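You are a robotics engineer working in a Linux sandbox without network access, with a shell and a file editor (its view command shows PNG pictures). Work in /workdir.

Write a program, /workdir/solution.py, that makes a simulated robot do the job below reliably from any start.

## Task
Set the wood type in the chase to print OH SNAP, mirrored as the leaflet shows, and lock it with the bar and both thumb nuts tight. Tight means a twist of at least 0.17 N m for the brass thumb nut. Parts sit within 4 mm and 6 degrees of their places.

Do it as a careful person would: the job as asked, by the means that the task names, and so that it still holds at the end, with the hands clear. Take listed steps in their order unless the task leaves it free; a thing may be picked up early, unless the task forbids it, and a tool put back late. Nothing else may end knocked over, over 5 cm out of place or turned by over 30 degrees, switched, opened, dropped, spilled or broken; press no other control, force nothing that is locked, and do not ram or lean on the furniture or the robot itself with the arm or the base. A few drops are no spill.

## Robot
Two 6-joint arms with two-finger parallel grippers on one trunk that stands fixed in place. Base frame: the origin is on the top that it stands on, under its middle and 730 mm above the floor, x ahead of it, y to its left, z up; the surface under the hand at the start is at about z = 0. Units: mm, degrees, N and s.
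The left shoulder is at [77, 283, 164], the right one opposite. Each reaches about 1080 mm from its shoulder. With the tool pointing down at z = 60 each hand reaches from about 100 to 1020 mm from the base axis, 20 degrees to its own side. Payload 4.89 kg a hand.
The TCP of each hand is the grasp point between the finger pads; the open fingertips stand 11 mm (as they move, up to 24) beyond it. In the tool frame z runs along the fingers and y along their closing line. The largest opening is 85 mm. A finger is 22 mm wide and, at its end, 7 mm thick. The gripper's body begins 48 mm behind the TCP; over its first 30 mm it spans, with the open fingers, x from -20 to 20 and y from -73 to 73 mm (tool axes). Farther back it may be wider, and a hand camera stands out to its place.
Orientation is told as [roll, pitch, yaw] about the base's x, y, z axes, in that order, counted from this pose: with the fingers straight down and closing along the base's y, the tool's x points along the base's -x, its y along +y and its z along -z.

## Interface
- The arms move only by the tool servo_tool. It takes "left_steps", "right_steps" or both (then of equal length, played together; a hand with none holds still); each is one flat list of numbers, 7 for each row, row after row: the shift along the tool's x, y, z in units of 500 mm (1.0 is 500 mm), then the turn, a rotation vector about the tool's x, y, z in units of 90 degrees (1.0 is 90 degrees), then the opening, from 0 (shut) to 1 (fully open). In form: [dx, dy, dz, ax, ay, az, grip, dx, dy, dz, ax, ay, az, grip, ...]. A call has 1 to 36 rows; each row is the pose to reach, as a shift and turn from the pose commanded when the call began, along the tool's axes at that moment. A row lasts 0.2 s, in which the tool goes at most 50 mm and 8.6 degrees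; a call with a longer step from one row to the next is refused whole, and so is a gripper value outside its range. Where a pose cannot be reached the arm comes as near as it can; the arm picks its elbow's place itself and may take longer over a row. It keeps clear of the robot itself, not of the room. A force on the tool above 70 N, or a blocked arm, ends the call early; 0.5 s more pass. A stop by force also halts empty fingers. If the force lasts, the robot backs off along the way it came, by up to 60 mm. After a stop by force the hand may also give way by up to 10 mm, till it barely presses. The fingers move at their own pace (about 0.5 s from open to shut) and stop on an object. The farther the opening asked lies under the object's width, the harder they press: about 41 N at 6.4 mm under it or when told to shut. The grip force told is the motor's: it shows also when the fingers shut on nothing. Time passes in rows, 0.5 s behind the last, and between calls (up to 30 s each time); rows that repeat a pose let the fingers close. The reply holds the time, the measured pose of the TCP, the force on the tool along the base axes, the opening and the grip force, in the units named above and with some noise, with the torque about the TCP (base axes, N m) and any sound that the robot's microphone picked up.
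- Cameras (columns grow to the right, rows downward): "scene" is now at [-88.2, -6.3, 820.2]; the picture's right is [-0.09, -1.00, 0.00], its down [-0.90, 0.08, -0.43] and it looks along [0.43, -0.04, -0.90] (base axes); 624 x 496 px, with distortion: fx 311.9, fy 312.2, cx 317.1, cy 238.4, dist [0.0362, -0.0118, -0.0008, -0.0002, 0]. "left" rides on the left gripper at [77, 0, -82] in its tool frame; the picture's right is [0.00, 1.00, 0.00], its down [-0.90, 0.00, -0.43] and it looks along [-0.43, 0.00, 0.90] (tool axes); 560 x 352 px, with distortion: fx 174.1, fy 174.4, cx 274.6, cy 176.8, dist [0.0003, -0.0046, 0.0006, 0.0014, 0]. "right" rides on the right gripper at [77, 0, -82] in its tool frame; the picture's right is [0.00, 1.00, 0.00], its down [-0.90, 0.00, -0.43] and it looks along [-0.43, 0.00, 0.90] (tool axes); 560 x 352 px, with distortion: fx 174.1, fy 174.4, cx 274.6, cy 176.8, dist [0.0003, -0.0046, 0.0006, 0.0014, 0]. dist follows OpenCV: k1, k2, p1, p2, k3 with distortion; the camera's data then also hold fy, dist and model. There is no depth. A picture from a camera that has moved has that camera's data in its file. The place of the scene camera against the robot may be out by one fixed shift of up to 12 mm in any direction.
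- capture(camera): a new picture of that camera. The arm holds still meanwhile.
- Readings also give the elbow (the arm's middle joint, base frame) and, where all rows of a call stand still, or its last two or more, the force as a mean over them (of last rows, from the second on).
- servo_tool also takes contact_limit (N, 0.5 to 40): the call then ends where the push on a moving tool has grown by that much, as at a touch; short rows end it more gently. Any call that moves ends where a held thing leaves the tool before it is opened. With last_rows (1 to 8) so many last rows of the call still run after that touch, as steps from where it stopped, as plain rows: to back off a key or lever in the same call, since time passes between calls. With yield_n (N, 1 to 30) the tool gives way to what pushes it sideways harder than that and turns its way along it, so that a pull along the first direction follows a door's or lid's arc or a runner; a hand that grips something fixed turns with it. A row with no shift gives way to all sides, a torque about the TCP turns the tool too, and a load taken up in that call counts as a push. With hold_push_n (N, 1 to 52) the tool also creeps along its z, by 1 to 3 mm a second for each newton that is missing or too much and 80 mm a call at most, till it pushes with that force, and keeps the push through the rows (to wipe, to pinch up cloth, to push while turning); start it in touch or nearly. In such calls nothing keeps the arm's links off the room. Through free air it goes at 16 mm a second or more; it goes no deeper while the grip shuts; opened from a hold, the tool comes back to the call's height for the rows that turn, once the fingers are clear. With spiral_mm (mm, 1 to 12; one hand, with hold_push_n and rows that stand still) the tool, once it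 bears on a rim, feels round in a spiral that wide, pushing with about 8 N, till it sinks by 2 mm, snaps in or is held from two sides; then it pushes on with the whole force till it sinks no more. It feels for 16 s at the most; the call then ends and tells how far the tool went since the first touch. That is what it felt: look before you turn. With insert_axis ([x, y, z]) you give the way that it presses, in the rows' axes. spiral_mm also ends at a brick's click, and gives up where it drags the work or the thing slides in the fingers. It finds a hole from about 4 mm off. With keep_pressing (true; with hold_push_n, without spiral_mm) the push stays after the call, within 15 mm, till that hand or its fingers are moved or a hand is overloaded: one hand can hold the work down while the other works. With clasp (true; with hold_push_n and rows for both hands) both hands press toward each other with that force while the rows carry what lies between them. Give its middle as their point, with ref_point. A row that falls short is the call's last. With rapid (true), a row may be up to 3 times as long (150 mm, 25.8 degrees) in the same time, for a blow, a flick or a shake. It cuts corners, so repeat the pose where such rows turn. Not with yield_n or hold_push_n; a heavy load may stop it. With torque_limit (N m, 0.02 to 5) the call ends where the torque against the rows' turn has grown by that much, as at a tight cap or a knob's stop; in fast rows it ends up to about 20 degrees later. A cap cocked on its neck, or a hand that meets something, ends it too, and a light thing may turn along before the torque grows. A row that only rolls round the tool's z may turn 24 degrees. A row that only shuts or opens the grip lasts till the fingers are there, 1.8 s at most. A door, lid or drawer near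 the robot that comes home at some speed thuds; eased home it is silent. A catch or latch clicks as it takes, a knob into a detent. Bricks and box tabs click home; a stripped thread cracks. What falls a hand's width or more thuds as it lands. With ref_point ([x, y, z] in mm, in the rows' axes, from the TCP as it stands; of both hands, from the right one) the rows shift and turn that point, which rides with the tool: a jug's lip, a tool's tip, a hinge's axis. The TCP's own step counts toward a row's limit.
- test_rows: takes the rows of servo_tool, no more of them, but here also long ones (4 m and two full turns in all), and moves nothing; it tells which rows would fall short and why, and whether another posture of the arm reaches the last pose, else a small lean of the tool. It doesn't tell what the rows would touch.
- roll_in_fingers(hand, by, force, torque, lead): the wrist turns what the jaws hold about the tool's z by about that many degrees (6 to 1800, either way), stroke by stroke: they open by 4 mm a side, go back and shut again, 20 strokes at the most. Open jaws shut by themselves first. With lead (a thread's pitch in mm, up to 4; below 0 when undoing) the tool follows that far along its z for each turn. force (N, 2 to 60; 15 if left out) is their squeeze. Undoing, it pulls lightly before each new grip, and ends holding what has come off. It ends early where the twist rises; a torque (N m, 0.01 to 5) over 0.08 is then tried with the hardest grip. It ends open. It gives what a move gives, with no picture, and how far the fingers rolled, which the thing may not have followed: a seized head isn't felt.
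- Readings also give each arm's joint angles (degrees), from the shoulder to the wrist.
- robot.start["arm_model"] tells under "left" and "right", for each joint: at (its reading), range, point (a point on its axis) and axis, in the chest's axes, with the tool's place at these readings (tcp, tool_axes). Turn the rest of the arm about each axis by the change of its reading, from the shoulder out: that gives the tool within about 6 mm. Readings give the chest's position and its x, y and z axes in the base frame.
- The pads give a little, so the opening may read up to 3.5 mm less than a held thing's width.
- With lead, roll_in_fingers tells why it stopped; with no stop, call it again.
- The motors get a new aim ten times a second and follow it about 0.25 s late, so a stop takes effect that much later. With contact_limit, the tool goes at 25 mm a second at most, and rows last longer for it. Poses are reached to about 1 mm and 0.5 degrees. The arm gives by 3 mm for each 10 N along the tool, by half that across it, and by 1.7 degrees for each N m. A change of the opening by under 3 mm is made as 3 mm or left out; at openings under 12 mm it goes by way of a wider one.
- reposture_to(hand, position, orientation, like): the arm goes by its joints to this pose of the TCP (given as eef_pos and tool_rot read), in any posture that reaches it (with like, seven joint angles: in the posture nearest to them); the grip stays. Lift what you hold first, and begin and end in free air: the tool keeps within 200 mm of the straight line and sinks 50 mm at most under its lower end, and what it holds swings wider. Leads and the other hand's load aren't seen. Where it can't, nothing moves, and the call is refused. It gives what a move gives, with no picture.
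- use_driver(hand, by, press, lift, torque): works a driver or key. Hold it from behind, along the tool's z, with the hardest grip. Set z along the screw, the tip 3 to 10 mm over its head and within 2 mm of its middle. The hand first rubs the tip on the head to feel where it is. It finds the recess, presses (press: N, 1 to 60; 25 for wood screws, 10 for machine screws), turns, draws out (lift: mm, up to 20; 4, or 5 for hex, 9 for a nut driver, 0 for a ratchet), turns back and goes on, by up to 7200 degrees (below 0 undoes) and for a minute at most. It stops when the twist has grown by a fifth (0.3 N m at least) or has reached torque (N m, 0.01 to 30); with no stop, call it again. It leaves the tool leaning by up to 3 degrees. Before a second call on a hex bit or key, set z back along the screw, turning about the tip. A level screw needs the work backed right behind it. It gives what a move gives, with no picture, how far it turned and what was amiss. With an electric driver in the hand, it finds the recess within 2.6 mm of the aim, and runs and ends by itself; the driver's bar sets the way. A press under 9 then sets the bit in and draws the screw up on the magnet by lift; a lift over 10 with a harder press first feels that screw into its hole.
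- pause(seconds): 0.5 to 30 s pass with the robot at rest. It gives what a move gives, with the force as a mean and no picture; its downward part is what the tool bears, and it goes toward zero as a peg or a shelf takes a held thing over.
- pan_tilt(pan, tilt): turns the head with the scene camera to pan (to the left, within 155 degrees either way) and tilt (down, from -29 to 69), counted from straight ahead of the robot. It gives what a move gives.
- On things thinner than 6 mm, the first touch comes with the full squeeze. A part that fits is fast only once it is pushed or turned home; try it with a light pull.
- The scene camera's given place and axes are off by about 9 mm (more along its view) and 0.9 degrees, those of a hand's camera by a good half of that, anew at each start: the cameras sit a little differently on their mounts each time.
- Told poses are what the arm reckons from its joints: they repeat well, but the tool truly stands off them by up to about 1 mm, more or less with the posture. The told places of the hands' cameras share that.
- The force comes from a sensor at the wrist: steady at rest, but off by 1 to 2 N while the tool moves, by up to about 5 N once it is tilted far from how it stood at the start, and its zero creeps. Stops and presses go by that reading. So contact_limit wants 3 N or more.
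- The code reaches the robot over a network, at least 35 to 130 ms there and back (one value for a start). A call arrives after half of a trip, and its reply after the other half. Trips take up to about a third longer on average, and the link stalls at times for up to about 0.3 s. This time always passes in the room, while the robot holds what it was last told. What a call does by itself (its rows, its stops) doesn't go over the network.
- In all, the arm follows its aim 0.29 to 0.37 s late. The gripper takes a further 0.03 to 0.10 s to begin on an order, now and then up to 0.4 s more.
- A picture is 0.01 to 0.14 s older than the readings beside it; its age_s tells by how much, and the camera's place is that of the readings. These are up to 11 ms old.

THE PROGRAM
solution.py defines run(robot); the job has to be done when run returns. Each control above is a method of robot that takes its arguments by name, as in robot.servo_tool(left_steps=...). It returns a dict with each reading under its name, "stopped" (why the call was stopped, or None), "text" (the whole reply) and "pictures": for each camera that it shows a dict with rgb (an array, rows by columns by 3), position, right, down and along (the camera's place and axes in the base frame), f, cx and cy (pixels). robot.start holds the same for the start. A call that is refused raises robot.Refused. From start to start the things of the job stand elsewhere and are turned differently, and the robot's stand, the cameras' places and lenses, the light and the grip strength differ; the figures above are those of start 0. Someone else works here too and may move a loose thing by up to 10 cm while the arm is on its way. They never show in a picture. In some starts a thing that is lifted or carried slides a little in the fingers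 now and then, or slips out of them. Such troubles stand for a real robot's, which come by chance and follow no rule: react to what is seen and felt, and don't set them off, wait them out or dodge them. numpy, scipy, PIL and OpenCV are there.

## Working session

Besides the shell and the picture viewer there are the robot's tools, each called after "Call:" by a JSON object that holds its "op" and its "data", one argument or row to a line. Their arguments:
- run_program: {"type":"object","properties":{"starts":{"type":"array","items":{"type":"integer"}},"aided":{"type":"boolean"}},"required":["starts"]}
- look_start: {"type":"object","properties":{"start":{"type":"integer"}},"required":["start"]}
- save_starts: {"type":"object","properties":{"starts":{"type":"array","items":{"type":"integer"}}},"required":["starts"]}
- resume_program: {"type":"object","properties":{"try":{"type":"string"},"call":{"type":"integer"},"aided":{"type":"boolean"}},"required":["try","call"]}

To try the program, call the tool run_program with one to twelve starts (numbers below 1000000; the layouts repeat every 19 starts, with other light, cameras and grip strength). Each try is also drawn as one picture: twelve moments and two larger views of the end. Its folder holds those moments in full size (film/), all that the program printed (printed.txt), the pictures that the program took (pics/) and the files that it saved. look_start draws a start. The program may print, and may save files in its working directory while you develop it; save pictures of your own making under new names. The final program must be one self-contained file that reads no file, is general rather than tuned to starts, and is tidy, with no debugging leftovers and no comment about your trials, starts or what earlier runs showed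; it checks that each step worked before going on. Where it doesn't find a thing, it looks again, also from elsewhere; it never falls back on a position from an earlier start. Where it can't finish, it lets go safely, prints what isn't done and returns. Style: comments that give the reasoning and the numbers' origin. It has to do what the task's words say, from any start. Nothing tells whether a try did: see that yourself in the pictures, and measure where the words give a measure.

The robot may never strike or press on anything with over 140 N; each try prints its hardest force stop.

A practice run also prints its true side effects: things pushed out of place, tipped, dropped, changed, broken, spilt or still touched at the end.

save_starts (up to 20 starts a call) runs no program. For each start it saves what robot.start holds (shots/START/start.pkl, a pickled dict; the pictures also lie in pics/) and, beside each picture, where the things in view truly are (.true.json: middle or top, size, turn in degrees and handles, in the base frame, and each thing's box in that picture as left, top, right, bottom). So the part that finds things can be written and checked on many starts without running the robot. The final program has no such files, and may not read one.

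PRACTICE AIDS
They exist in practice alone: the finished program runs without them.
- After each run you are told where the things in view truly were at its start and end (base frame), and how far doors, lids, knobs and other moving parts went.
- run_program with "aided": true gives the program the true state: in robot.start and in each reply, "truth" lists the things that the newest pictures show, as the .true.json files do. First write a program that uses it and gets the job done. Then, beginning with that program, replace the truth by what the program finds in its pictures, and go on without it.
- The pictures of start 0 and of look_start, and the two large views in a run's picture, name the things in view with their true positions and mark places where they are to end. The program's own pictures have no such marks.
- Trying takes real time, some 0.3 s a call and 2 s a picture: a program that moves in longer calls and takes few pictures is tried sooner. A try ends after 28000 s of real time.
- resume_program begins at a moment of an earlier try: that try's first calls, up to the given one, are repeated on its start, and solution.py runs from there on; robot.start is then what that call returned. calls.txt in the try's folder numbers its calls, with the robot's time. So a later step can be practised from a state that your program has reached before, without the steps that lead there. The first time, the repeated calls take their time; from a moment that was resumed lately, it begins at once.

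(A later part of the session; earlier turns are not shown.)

View /workdir/v/scenes0.png

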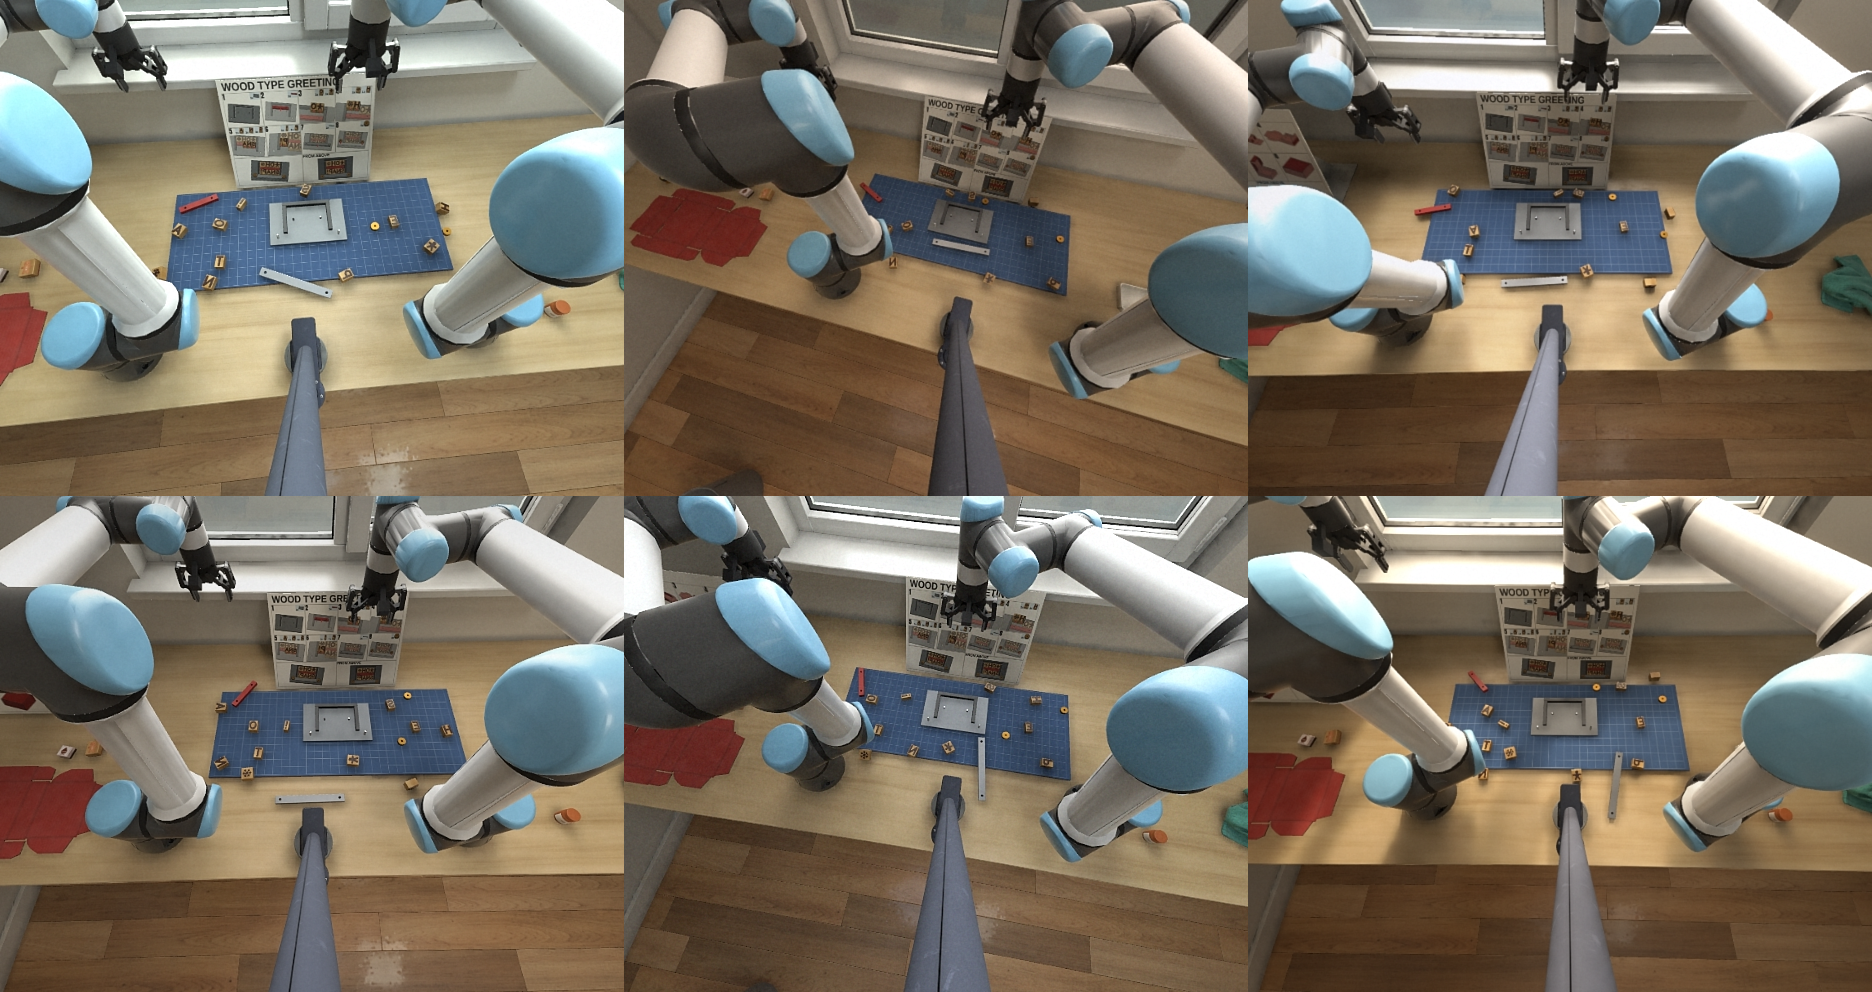

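```bash
cd /workdir; cat > tr.py <<'E'
import json
def truth(s):
    out=[];seen=set()
    for c in ['scene','left','right']:
        d=json.load(open(f'/workdir/shots/{s}/pics/000_{c}.true.json'))
        for t in d['things']:
            k=(t['name'],tuple(t.get('centre',t.get('top',[]))))
            if k in seen: continue
            seen.add(k); out.append(t)
    return out
def short(n):
    return n.replace('letter ','').replace(' block','').replace('gingerbread man','ging').replace('snowflake','snow').replace('exclamation mark','!').replace('brass thumb ','').replace('wood type greeting ','').replace('printing ','').replace('locking ','').replace('line ','').replace('blue project ','')
E
python3 -c "
from tr import *
import pickle
for s in range(19):
    st=pickle.load(open(f'shots/{s}/start.pkl','rb'))
    print('==',s,'L',st['left_eef_pos'],st['left_tool_rot'],'R',st['right_eef_pos'],st['right_tool_rot'],st['head pan, tilt'])
    L=[]
    for t in truth(s):
        if 'tilt' not in t: L.append(str({k:v for k,v in t.items() if k!='box'})); continue
        c=t['centre']
        L.append('%s(%d,%d,%d y%d%s)'%(short(t['name']),c[0],c[1],c[2],t['yaw'],' T%d'%t['tilt'] if t['tilt'] else ''))
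    print(' '.join(L))
"
```

```text
== 0 L [653.7, 356.4, 266.3] [0.0, 0.0, 0.0] R [535.1, -168.2, 331.9] [0.0, 0.0, 0.0] [-5.0, 64.4]
ging(256,-369,23 y-141) o(377,221,23 y159) h(381,-437,17 y167 T24) snow(242,378,17 y-90 T22) s(475,-33,23 y-118) n(204,240,23 y-110) a(366,334,23 y-123) p(193,-121,23 y-158) !(441,161,23 y-122) spacer(457,288,17 y111) bar(186,14,16 y68 T12) nut(337,-225,16 y18) nut(308,-434,5 y111) leaflet(610,-30,133 y-90) chase(370,-30,27 y-90) e(345,-280,23 y-83)
== 1 L [512.4, 572.6, 310.1] [0.1, 0.0, 0.0] R [474.9, -5.1, 348.3] [0.0, 0.0, 0.0] [15.3, 63.7]
ging(179,-69,19 y79 T25) o(294,253,23 y38) h(526,-179,13 y101 T90) snow(219,365,23 y179) s(482,53,23 y-88) n(151,257,12 y107) a(300,449,23 y-80) p(214,-272,23 y-21) !(474,138,23 y157) spacer(402,437,17 y-119) bar(265,47,17 y-87) nut(476,-1,16 y12) nut(386,-285,16 y-160) leaflet(610,70,133 y-90) chase(370,70,27 y-90) board(345,70,6 y-90)
== 2 L [474.2, 405.5, 266.9] [0.0, 0.0, 0.0] R [554.8, -86.1, 334.2] [0.0, -0.1, 0.0] [-0.6, 63.7]
ging(191,-101,23 y113) o(485,347,23 y69) h(404,-398,13 y115 T90) snow(167,284,17 y92 T90) s(476,-84,23 y156) a(327,257,23 y105) p(157,-292,12 y12 T90) !(476,-14,23 y-148) spacer(412,406,17 y-78) bar(163,58,6 y-87) nut(467,-204,16 y-36) nut(320,-361,16 y-6) leaflet(610,20,133 y-90) t(260,265,23 y-96) chase(370,20,27 y-90) e(345,-230,23 y-83)
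== 3 L [648.6, 280.9, 266.1] [0.0, 0.0, -0.1] R [536.1, -165.4, 282.0] [0.0, 0.0, 0.0] [-1.6, 62.9]
ging(231,-122,23 y-7) o(354,188,23 y-92) h(328,-426,23 y-81) snow(194,192,23 y95) s(428,-261,23 y-80) n(230,273,23 y33) a(426,300,23 y179) p(158,-289,12 y29 T90) !(353,82,23 y-99) spacer(486,230,17 y147) bar(121,9,6 y91) nut(296,-281,16 y-154) nut(468,-327,16 y146) leaflet(612,-84,133 y-89) chase(370,-80,27 y-90) board(345,-80,6 y-90)
== 4 L [466.2, 562.2, 295.9] [0.0, 0.0, 0.0] R [474.5, 21.4, 256.3] [0.0, 0.0, 0.0] [8.9, 67.8]
ging(183,25,23 y127) o(319,314,23 y177) h(403,-252,23 y-168) snow(122,288,17 y-174 T23) s(429,-90,23 y-23) n(155,136,23 y75) a(247,388,23 y-32) p(180,-291,23 y-3) !(348,198,23 y20) spacer(386,371,17 y-165) bar(134,-89,16 y-173 T6) nut(258,-158,16 y50) nut(382,-351,16 y179) leaflet(566,15,133 y-90) chase(320,20,27 y-90) board(295,20,6 y-90)
== 5 L [590.0, 535.7, 336.7] [0.0, 0.0, 0.0] R [474.5, -18.4, 287.3] [0.0, 0.0, 0.0] [0.9, 67.7]
ging(120,-20,17 y-82 T21) o(274,408,23 y175) h(483,-300,13 y6 T90) snow(186,189,23 y106) s(433,-176,23 y176) n(122,269,12 y-89) a(335,279,23 y-112) p(155,-208,23 y-11) !(285,219,23 y-29) spacer(456,330,16 y40 T11) bar(94,-138,14 y170 T4) nut(433,-91,16 y82) nut(387,-315,16 y165) leaflet(562,13,133 y-90) chase(320,20,27 y-90) board(295,20,6 y-90)
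== 6 L [539.6, 516.2, 263.2] [0.0, 0.0, 0.0] R [559.7, -40.3, 271.6] [0.0, -0.1, 0.0] [12.8, 64.1]
ging(183,-74,23 y76) o(260,312,23 y136) h(350,-330,23 y40) s(276,-186,23 y-109) n(125,19,17 y-93 T24) a(467,331,17 y-105 T25) p(119,-34,12 y8) !(352,-127,23 y5) spacer(366,329,17 y-33) bar(48,225,6 y-83) nut(420,-86,16 y56) nut(416,-266,16 y-54) leaflet(565,40,133 y-89) chase(320,20,27 y-90) board(295,20,6 y-90) e(295,-230,23 y-83)
== 7 L [508.6, 325.9, 266.7] [0.2, -0.1, 0.0] R [525.1, -197.4, 254.0] [0.0, 0.0, 0.0] [-7.2, 55.9]
ging(175,-135,18 y-104 T20) o(398,151,23 y-64) h(328,-426,23 y91) snow(203,225,23 y-166) s(458,-248,23 y-161) n(248,-118,23 y-171) a(318,267,23 y156) p(285,-323,23 y110) !(413,100,23 y28) spacer(521,200,9 y86 T90) bar(181,34,14 y-96 T22) nut(485,-139,16 y-109) nut(492,-330,16 y-58) leaflet(610,-80,133 y-90) chase(370,-80,27 y-90) e(345,-330,23 y-83)
== 8 L [613.0, 315.5, 251.1] [0.0, 0.1, -0.1] R [525.0, -197.2, 303.3] [0.1, 0.0, 0.0] [-3.5, 62.6]
ging(225,-299,23 y48) o(356,248,23 y118) h(334,-464,23 y92) snow(172,240,18 y-64 T25) s(448,-262,23 y-156) n(180,126,19 y-30 T29) a(411,299,23 y-135) p(161,-141,12 y-147 T90) !(372,82,23 y55) spacer(302,323,15 y92 T9) bar(240,-80,17 y-92) nut(402,-263,16 y115) nut(413,-417,16 y-177) leaflet(610,-80,133 y-90) chase(370,-80,27 y-90) e(345,-330,23 y-83)
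== 9 L [639.1, 103.5, 265.5] [-0.1, 0.0, 0.1] R [519.0, -431.7, 323.1] [0.0, 0.0, 0.1] [-12.0, 62.5]
ging(172,-221,16 y-174 T24) o(327,187,23 y-12) h(471,-488,23 y114) snow(172,8,17 y175 T23) s(435,-328,23 y5) n(225,213,23 y-74) a(313,244,23 y-134) !(488,-4,23 y20) spacer(461,161,17 y-70) bar(231,-170,17 y90) nut(396,-279,16 y113) nut(377,-501,16 y42) leaflet(610,-130,133 y-90) e(345,-380,23 y-83) chase(370,-130,27 y-90)
== 10 L [504.5, 390.2, 262.0] [0.0, 0.0, 0.0] R [388.4, 2.9, 356.2] [0.0, 0.0, 0.0] [11.7, 63.7]
ging(195,9,23 y97) o(323,367,23 y-131) h(418,-224,23 y-29) snow(164,62,23 y-115) s(334,-93,23 y-122) n(190,472,19 y39 T22) a(325,431,23 y180) p(208,-164,23 y-135) !(346,236,23 y-171) spacer(392,366,17 y-93) bar(118,-165,6 y88) nut(250,-73,16 y4) nut(286,-319,16 y28) leaflet(560,70,133 y-90) chase(320,70,27 y-90) board(295,70,6 y-90)
== 11 L [499.3, 256.0, 308.1] [0.0, 0.0, 0.0] R [553.6, -92.1, 264.4] [0.0, 0.0, -0.1] [4.7, 65.8]
ging(208,-198,23 y94) o(313,353,23 y-67) h(397,-389,23 y-117) snow(100,206,12 y36) s(299,-235,23 y177) n(93,130,12 y-95) a(394,342,23 y-5) p(183,-97,23 y-129) !(255,162,23 y-36) spacer(356,275,17 y-164) bar(165,67,17 y-93) nut(429,25,16 y52) nut(442,-331,16 y-90) leaflet(564,70,133 y-89) chase(320,-30,27 y-90) board(295,-30,6 y-90)
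== 12 L [550.6, 444.4, 258.5] [0.0, 0.0, 0.0] R [550.7, -108.2, 323.6] [0.0, 0.0, 0.0] [-9.4, 60.0]
ging(202,-180,23 y-97) o(484,228,23 y155) h(410,-417,23 y69) s(481,-59,23 y-81) n(192,67,23 y-13) a(309,302,23 y136) p(253,-393,23 y-13) !(384,147,23 y-22) spacer(433,313,17 y-130) bar(265,-175,17 y93) nut(483,-193,16 y174) nut(414,-278,16 y-15) leaflet(610,-30,133 y-90) chase(370,-30,27 y-90) board(345,-30,6 y-90) {'name': 'window handle', 'centre': [779.0, -94.0, 647.0], 'handles': [[771.0, -94.0, 608.0]], 'moves': 'turns', 'axis': [-1.0, 0.0, 0.0], 'pivot': [813.0, -94.0, 688.0], 'now': 0.0, 'shut_open': [0.0, 90.0]}
== 13 L [533.5, 173.4, 323.5] [0.0, 0.0, 0.0] R [521.8, -205.6, 332.9] [0.1, -0.1, 0.0] [-10.0, 63.5]
ging(207,-262,23 y-164) o(489,231,23 y-48) h(477,-419,23 y114) snow(151,115,12 y-10) s(375,-229,23 y157) n(180,235,19 y-100 T29) a(349,220,23 y21) p(170,-84,17 y-73 T21) !(392,78,23 y146) spacer(359,293,17 y172) bar(240,-80,17 y-92) nut(474,-141,16 y-177) nut(301,-382,16 y127) leaflet(610,-80,133 y-90) chase(370,-80,27 y-90) e(345,-330,23 y-83)
== 14 L [518.0, 215.7, 335.7] [0.0, 0.0, 0.0] R [532.5, -177.1, 284.3] [0.2, 0.0, -0.1] [1.7, 67.8]
ging(279,-395,23 y-112) o(282,391,13 y112 T90) h(447,-378,23 y121) snow(179,101,18 y95 T29) s(384,-185,23 y-164) n(170,314,12 y20) a(389,262,23 y-1) p(159,23,12 y-159 T90) !(385,145,23 y-34) spacer(351,358,17 y-91) bar(202,-132,17 y-113) nut(474,-166,16 y162) nut(514,-297,5 y-67) leaflet(612,-9,133 y-89) e(345,-280,23 y-83) chase(370,-30,27 y-90)
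== 15 L [509.1, 237.0, 300.7] [0.0, 0.0, -0.1] R [511.1, -230.3, 295.9] [0.0, 0.1, 0.1] [-9.9, 55.4]
ging(234,-258,23 y83) o(384,228,23 y147) h(439,-374,23 y-56) snow(169,27,17 y106 T21) s(400,-182,23 y108) n(162,-141,12 y21) a(509,256,19 y97 T33) p(212,-103,23 y-20) !(468,-130,23 y-20) spacer(407,346,17 y-8) bar(208,155,17 y168) nut(470,-192,16 y140) nut(299,-306,16 y84) leaflet(612,-18,133 y-91) e(345,-280,23 y-83) chase(370,-30,27 y-90)
== 16 L [558.5, 58.5, 288.5] [0.0, 0.0, 0.1] R [617.4, -430.0, 347.9] [0.0, -0.1, 0.0] [-12.7, 64.6]
o(378,255,23 y117) h(407,-417,23 y97) snow(169,-23,12 y-175) s(314,-278,23 y-127) n(166,233,13 y111 T90) a(293,300,23 y-75) p(158,-273,12 y-2) !(483,-43,23 y41) spacer(354,161,17 y71) bar(240,-80,17 y-92) nut(464,-251,16 y-179) leaflet(610,-80,133 y-90) chase(370,-80,27 y-90) board(345,-80,6 y-90) t(260,165,23 y-96) e(345,-330,23 y-83)
== 17 L [645.7, 196.0, 272.0] [-0.1, 0.0, 0.1] R [601.0, -358.1, 355.6] [-0.1, 0.0, 0.2] [-5.6, 65.7]
ging(217,-341,23 y173) o(300,224,23 y132) h(453,-381,23 y-109) snow(163,-15,12 y70) s(374,-227,23 y-133) n(229,287,23 y81) a(368,255,23 y-85) !(369,132,23 y137) spacer(350,321,13 y173 T25) bar(155,-253,14 y-8 T5) nut(486,-264,16 y9) nut(439,-436,16 y-65) leaflet(612,-83,133 y-90) e(345,-330,23 y-83)
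== 18 L [538.8, 155.0, 285.0] [0.0, 0.0, 0.0] R [525.8, -293.9, 291.8] [0.0, 0.0, 0.0] [-5.3, 58.9]
ging(205,-324,23 y32) o(355,309,23 y124) h(427,-364,23 y-121) snow(192,152,23 y-154) s(359,-286,23 y70) n(209,99,23 y-171) a(375,229,23 y-125) p(180,-53,19 y-95 T30) !(317,118,23 y141) spacer(473,224,17 y39) bar(240,-80,17 y-92) nut(435,-233,16 y170) nut(334,-469,16 y126) leaflet(610,-80,133 y-90) e(345,-330,23 y-83) chase(370,-80,27 y-90)
```

```bash
cd /workdir; cat > lib0.py <<'E'
import numpy as np, cv2, pickle
from scipy.spatial.transform import Rotation as Rot
R0=np.diag([-1.,1.,-1.])
def rpy2R(r): return Rot.from_euler('xyz',r,degrees=True).as_matrix()@R0
def R2rpy(R): return Rot.from_matrix(R@R0).as_euler('xyz',degrees=True)
class Arm:
    def __init__(s,robot,side):
        s.robot=robot; s.side=side; s.sync(robot.start); s.grip=min(1,robot.start[side+'_finger_gap']/85)
    def sync(s,r):
        s.p=np.array(r[s.side+'_eef_pos'],float); s.R=rpy2R(r[s.side+'_tool_rot'])
    def go(s,p=None,R=None,grip=None,step=40,turn=8,hold=0,**kw):
        p=s.p if p is None else np.array(p,float); R=s.R if R is None else R
        if grip is not None: s.grip=grip
        while True:
            d=s.R.T@(p-s.p); w=Rot.from_matrix(s.R.T@R).as_rotvec(degrees=True)
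            n=max(1,int(np.ceil(max(np.linalg.norm(d)/step,np.linalg.norm(w)/turn))))
            m=min(n,36-hold); rows=[]
            for i in list(range(1,m+1))+[m]*(hold if m==n else 0):
                rows+=list(d*i/n/500)+list(w*i/n/90)+[s.grip]
            r=s.robot.servo_tool(**{s.side+'_steps':[float(x) for x in rows]},**kw)
            s.p=s.p+s.R@d*m/n; s.R=s.R@Rot.from_rotvec(w*m/n,degrees=True).as_matrix()
            if r['stopped']:
                print('STOP',r['stopped']); s.sync(r); return r
            if m==n: return r
E
cat lib0.py > solution.py; cat >> solution.py <<'E'
def run(robot):
    A=Arm(robot,'right'); L=Arm(robot,'left')
    r=A.go([380,-30,300],hold=1); print(r['text']); print(r.keys(), r['pictures'].keys())
    r=robot.capture(camera='right'); print(r['text']); print(r.keys())
    R=rpy2R([0,-45,0])
    A.go([440,-30,200],R,hold=1); robot.capture(camera='right')
    for z,x in [(200,535),(140,515),(80,490)]:
        for y in [120,20,-80,-180]:
            r=A.go([x,y,z],R,hold=2); robot.capture(camera='right')
            print(r['right_eef_pos'],r['right_tool_rot'],r['right_force'],r['right_joint angles'])
    A.go([400,-30,200],R)
    R=rpy2R([0,0,0])
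    for p in [[400,-30,120],[400,-30,70],[420,-30,70],[400,-80,70]]:
        A.go(p,R,hold=2); robot.capture(camera='right')
    R=rpy2R([0,25,0])
    for p in [[330,-30,120],[330,-30,80]]:
        r=A.go(p,R,hold=2); robot.capture(camera='right')
        print(r['right_eef_pos'],r['right_tool_rot'],r['right_force'],r['right_joint angles'])
E
```

```text
(no output)
```

Call:
{"op": "run_program", "data": {
  "starts": [0]
}}

```text
start 0: the program ran to its end; ended at 40 s after 41 calls; force stops 0; side effects: none; picture: runs/002_start0/film.png
truly, at the start (base frame, mm): gingerbread man block middle [256.0, -369.0, 23.0], turned -141.0 degrees; letter o block middle [377.0, 221.0, 23.0], turned 159.0 degrees; letter h block middle [381.0, -437.0, 17.0], turned 167.0 degrees; snowflake block middle [242.0, 378.0, 17.0], turned -90.0 degrees; letter s block middle [475.0, -33.0, 23.0], turned -118.0 degrees; letter n block middle [204.0, 240.0, 23.0], turned -110.0 degrees; letter a block middle [366.0, 334.0, 23.0], turned -123.0 degrees; letter p block middle [193.0, -121.0, 23.0], turned -158.0 degrees; exclamation mark block middle [441.0, 161.0, 23.0], turned -122.0 degrees; line spacer middle [457.0, 288.0, 17.0], turned 111.0 degrees; locking bar middle [186.0, 14.0, 16.0], turned 68.0 degrees; brass thumb nut middle [337.0, -225.0, 16.0], turned 18.0 degrees; brass thumb nut middle [308.0, -434.0, 5.0], turned 111.0 degrees; wood type greeting leaflet middle [610.0, -30.0, 133.0], turned -90.0 degrees; printing chase middle [370.0, -30.0, 27.0], turned -90.0 degrees; letter e block middle [345.0, -280.0, 23.0], turned -83.0 degrees
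truly, at the end (base frame, mm): gingerbread man block middle [256.0, -369.0, 23.0], turned -141.0 degrees; letter o block middle [377.0, 221.0, 23.0], turned 159.0 degrees; letter h block middle [381.0, -437.0, 17.0], turned 167.0 degrees; snowflake block middle [242.0, 378.0, 17.0], turned -90.0 degrees; letter s block middle [475.0, -33.0, 23.0], turned -118.0 degrees; letter n block middle [204.0, 240.0, 23.0], turned -110.0 degrees; letter a block middle [366.0, 334.0, 23.0], turned -123.0 degrees; letter p block middle [193.0, -121.0, 23.0], turned -158.0 degrees; exclamation mark block middle [441.0, 161.0, 23.0], turned -122.0 degrees; line spacer middle [457.0, 288.0, 17.0], turned 111.0 degrees; locking bar middle [186.0, 14.0, 16.0], turned 68.0 degrees; brass thumb nut middle [337.0, -225.0, 16.0], turned 18.0 degrees; brass thumb nut middle [308.0, -434.0, 5.0], turned 111.0 degrees; blue project board middle [345.0, -30.0, 6.0], turned -90.0 degrees; printing chase middle [370.0, -30.0, 27.0], turned -90.0 degrees; letter e block middle [345.0, -280.0, 23.0], turned -83.0 degrees
left_joint angles: [-6.9, 13.1, 0.0, 87.2, 100.2, 90.0, -6.9]
left_elbow: [155.9, 425.2, 577.8]
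right_eef_pos: [380.2, -29.8, 300.5]
right_tool_rot: [0.0, 0.0, 0.0]
right_force: [0.8, 0.4, -0.2]
right_torque: [-0.04, 0.12, -0.01]
right_finger_gap: 85.3
right_grip_force: 0.2
right_joint angles: [35.3, -0.3, 0.0, 97.2, 96.9, 90.0, 35.3]
right_elbow: [54.0, -416.0, 589.0]
right joints allow a turn about the tool's z of: [140.0, -210.0]
chest position: [0.0, -0.1, 163.8]
chest axes: [[1.0, 0.0, 0.0], [0.0, 1.0, 0.0], [0.0, 0.0, 1.0]]
head pan, tilt: [-5.0, 64.4]
dict_keys(['stopped', 'text', 'clock', 'left_eef_pos', 'left_tool_rot', 'left_force', 'left_torque', 'left_finger_gap', 'left_grip_force', 'left_joint angles', 'left_elbow', 'right_eef_pos', 'right_tool_rot', 'right_force', 'right_torque', 'right_finger_gap', 'right_grip_force', 'right_joint angles', 'right_elbow', "right joints allow a turn about the tool's z of", 'chest position', 'chest axes', 'head pan, tilt', 'pictures']) dict_keys([])
taken
dict_keys(['stopped', 'text', 'taken', 'pictures'])
[534.6, 119.9, 199.7] [0.0, -45.2, 0.0] [-0.6, 2.1, -0.9] [48.2, 28.1, 0.0, 96.9, 158.7, 121.9, 38.3]
[534.3, 19.9, 199.9] [0.0, -45.2, 0.0] [-0.7, 2.0, -1.6] [40.9, 19.2, 0.0, 111.4, 167.9, 117.7, 31.5]
[534.6, -79.8, 199.8] [0.0, -45.2, 0.0] [-0.5, 2.1, -1.6] [31.2, 11.0, 0.0, 123.7, 175.5, 111.6, 23.1]
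[535.1, -179.9, 200.1] [0.0, -45.2, 0.0] [-1.4, 2.0, -1.5] [18.1, 3.2, 0.0, 133.8, 180.8, 102.8, 13.0]
[514.9, 120.2, 139.8] [0.0, -45.2, -0.1] [-1.0, 2.2, -2.2] [49.7, 32.1, 0.0, 101.2, 166.3, 122.8, 39.7]
[515.2, 20.1, 140.0] [0.0, -45.2, -0.1] [-1.1, 2.2, -1.5] [42.4, 24.2, 0.0, 115.9, 176.7, 118.6, 32.8]
[514.9, -79.9, 140.0] [0.0, -45.2, 0.0] [-0.7, 2.4, -2.0] [32.6, 17.2, 0.0, 128.7, 186.1, 112.5, 24.3]
[514.7, -179.9, 140.0] [0.0, -45.2, 0.0] [-0.9, 2.3, -1.6] [19.1, 10.7, 0.0, 139.5, 193.7, 103.5, 13.8]
[489.6, 120.1, 79.9] [0.0, -45.2, 0.0] [-0.4, 1.8, -1.9] [51.6, 36.8, 0.0, 104.7, 173.5, 123.8, 41.6]
[489.9, 19.8, 79.9] [0.0, -45.2, 0.0] [-0.5, 2.6, -1.3] [44.4, 30.3, 0.0, 119.6, 185.6, 119.7, 34.6]
[489.4, -79.8, 80.5] [0.0, -45.2, 0.0] [-1.1, 2.8, -1.4] [34.6, 24.9, 0.0, 132.7, 197.2, 113.8, 25.9]
[490.2, -179.7, 80.1] [0.0, -45.2, 0.0] [-0.8, 2.2, -1.5] [20.6, 21.0, 0.0, 144.0, 208.3, 104.5, 14.9]
[329.6, -30.2, 120.0] [-0.1, 25.0, 0.0] [1.2, -1.0, 1.2] [32.0, 12.7, 0.0, 108.4, 99.5, 77.2, 29.5]
[329.6, -30.6, 79.5] [-0.1, 25.0, 0.0] [1.7, -1.1, 1.4] [32.0, 15.9, 0.0, 111.2, 105.5, 77.2, 29.5]
```

```bash
cd /workdir; ls runs/002_start0 runs/002_start0/pics; cat runs/002_start0/calls.txt | head -8 | cut -c1-300; cat > mont.py <<'E'
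import sys
from PIL import Image
def mont(files,out,cols,scale=1,rot=False,crop=None):
    ims=[Image.open(f).convert('RGB') for f in files]
    if crop: ims=[i.crop(crop) for i in ims]
    if rot: ims=[i.rotate(180) for i in ims]
    ims=[i.resize((int(i.width*scale),int(i.height*scale)),Image.LANCZOS) for i in ims]
    w=max(i.width for i in ims);h=max(i.height for i in ims)
    W=Image.new('RGB',(w*cols,h*((len(ims)+cols-1)//cols)))
    for k,i in enumerate(ims): W.paste(i,(w*(k%cols),h*(k//cols)))
    W.save(out)
E
python3 -c "
from mont import *; import glob
f=sorted(glob.glob('runs/002_start0/pics/*right.png')); print(f)
mont(f[-19:-6],'v/a.png',3,1,True)"
```

```text
runs/002_start0:
calls.txt
film
film.png
pics
printed.txt
solution.py

runs/002_start0/pics:
000_left.json
000_left.png
000_right.json
000_right.png
000_scene.json
000_scene.png
002_right.json
002_right.png
004_right.json
004_right.png
007_right.json
007_right.png
009_right.json
009_right.png
011_right.json
011_right.png
014_right.json
014_right.png
016_right.json
016_right.png
018_right.json
018_right.png
021_right.json
021_right.png
023_right.json
023_right.png
025_right.json
025_right.png
028_right.json
028_right.png
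030_right.json
030_right.png
032_right.json
032_right.png
036_right.json
036_right.png
038_right.json
038_right.png
041_right.json
041_right.png
043_right.json
043_right.png
045_right.json
045_right.png
047_right.json
047_right.png
1 2.0 s servo_tool
2 2.1 s capture
3 4.2 s servo_tool
4 4.3 s capture
5 6.3 s servo_tool
6 6.4 s capture
7 8.1 s servo_tool
8 8.2 s capture
['runs/002_start0/pics/000_right.png', 'runs/002_start0/pics/002_right.png', 'runs/002_start0/pics/004_right.png', 'runs/002_start0/pics/007_right.png', 'runs/002_start0/pics/009_right.png', 'runs/002_start0/pics/011_right.png', 'runs/002_start0/pics/014_right.png', 'runs/002_start0/pics/016_right.png', 'runs/002_start0/pics/018_right.png', 'runs/002_start0/pics/021_right.png', 'runs/002_start0/pics/023_right.png', 'runs/002_start0/pics/025_right.png', 'runs/002_start0/pics/028_right.png', 'runs/002_start0/pics/030_right.png', 'runs/002_start0/pics/032_right.png', 'runs/002_start0/pics/036_right.png', 'runs/002_start0/pics/038_right.png', 'runs/002_start0/pics/041_right.png', 'runs/002_start0/pics/043_right.png', 'runs/002_start0/pics/045_right.png', 'runs/002_start0/pics/047_right.png']
```

View /workdir/v/a.png

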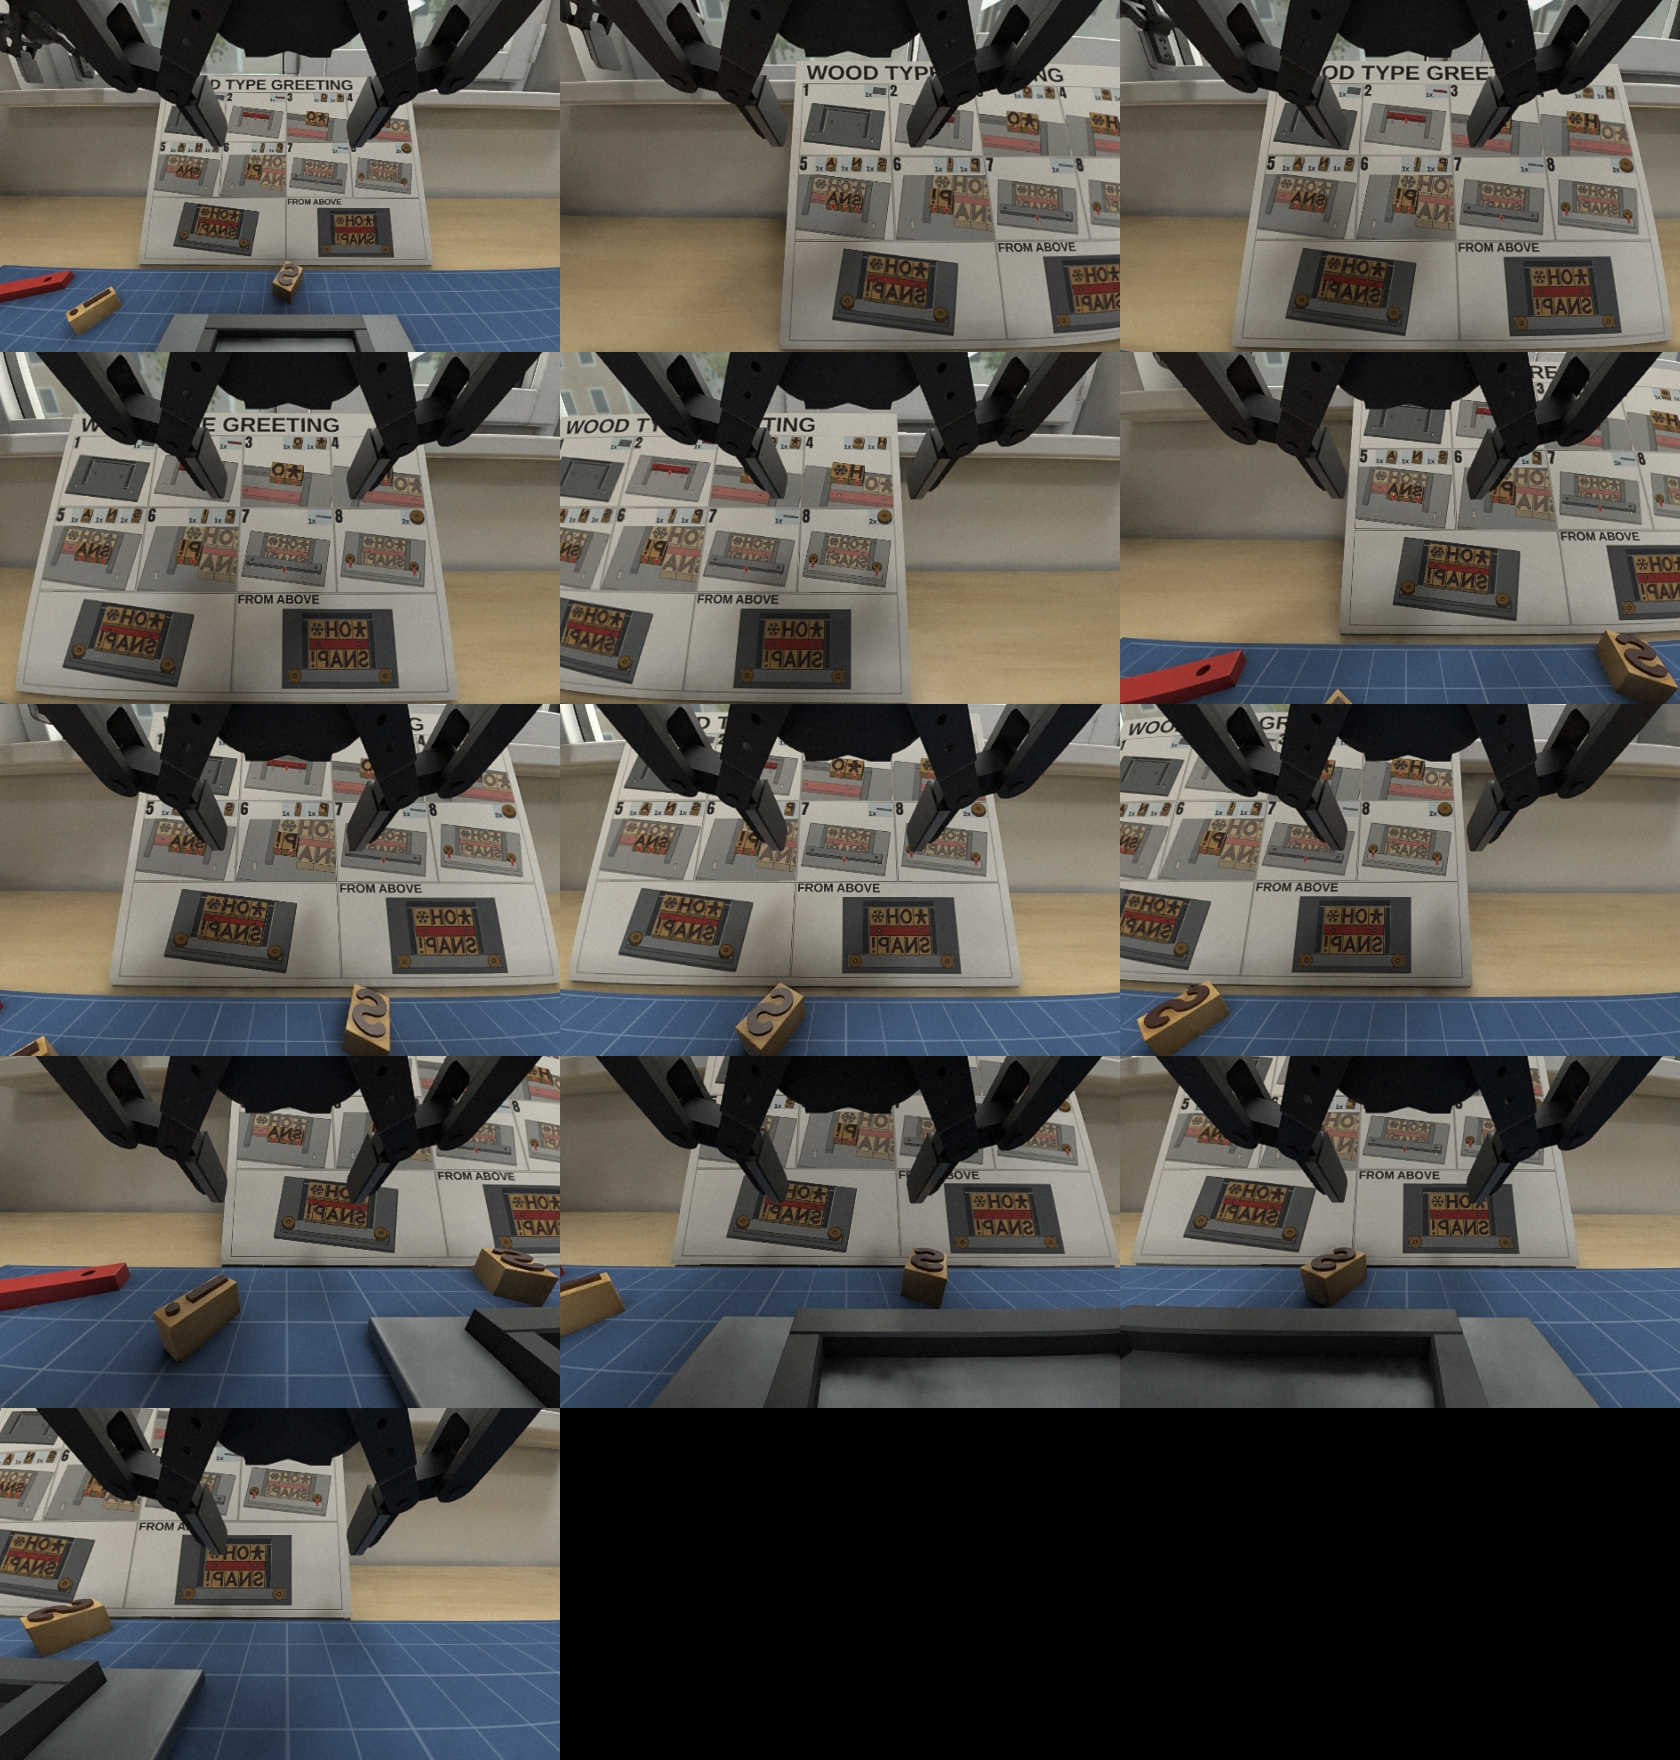

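```bash
cd /workdir; python3 -c "
from mont import *; import glob
P='runs/002_start0/pics/'
mont([P+'011_right.png'],'v/a.png',1,3.6,True,(100,0,560,300))
mont([P+f'{k:03d}_right.png' for k in (2,36,38,41,43,45,47)],'v/b.png',3,1.15,True)
"
```

```text
(no output)
```

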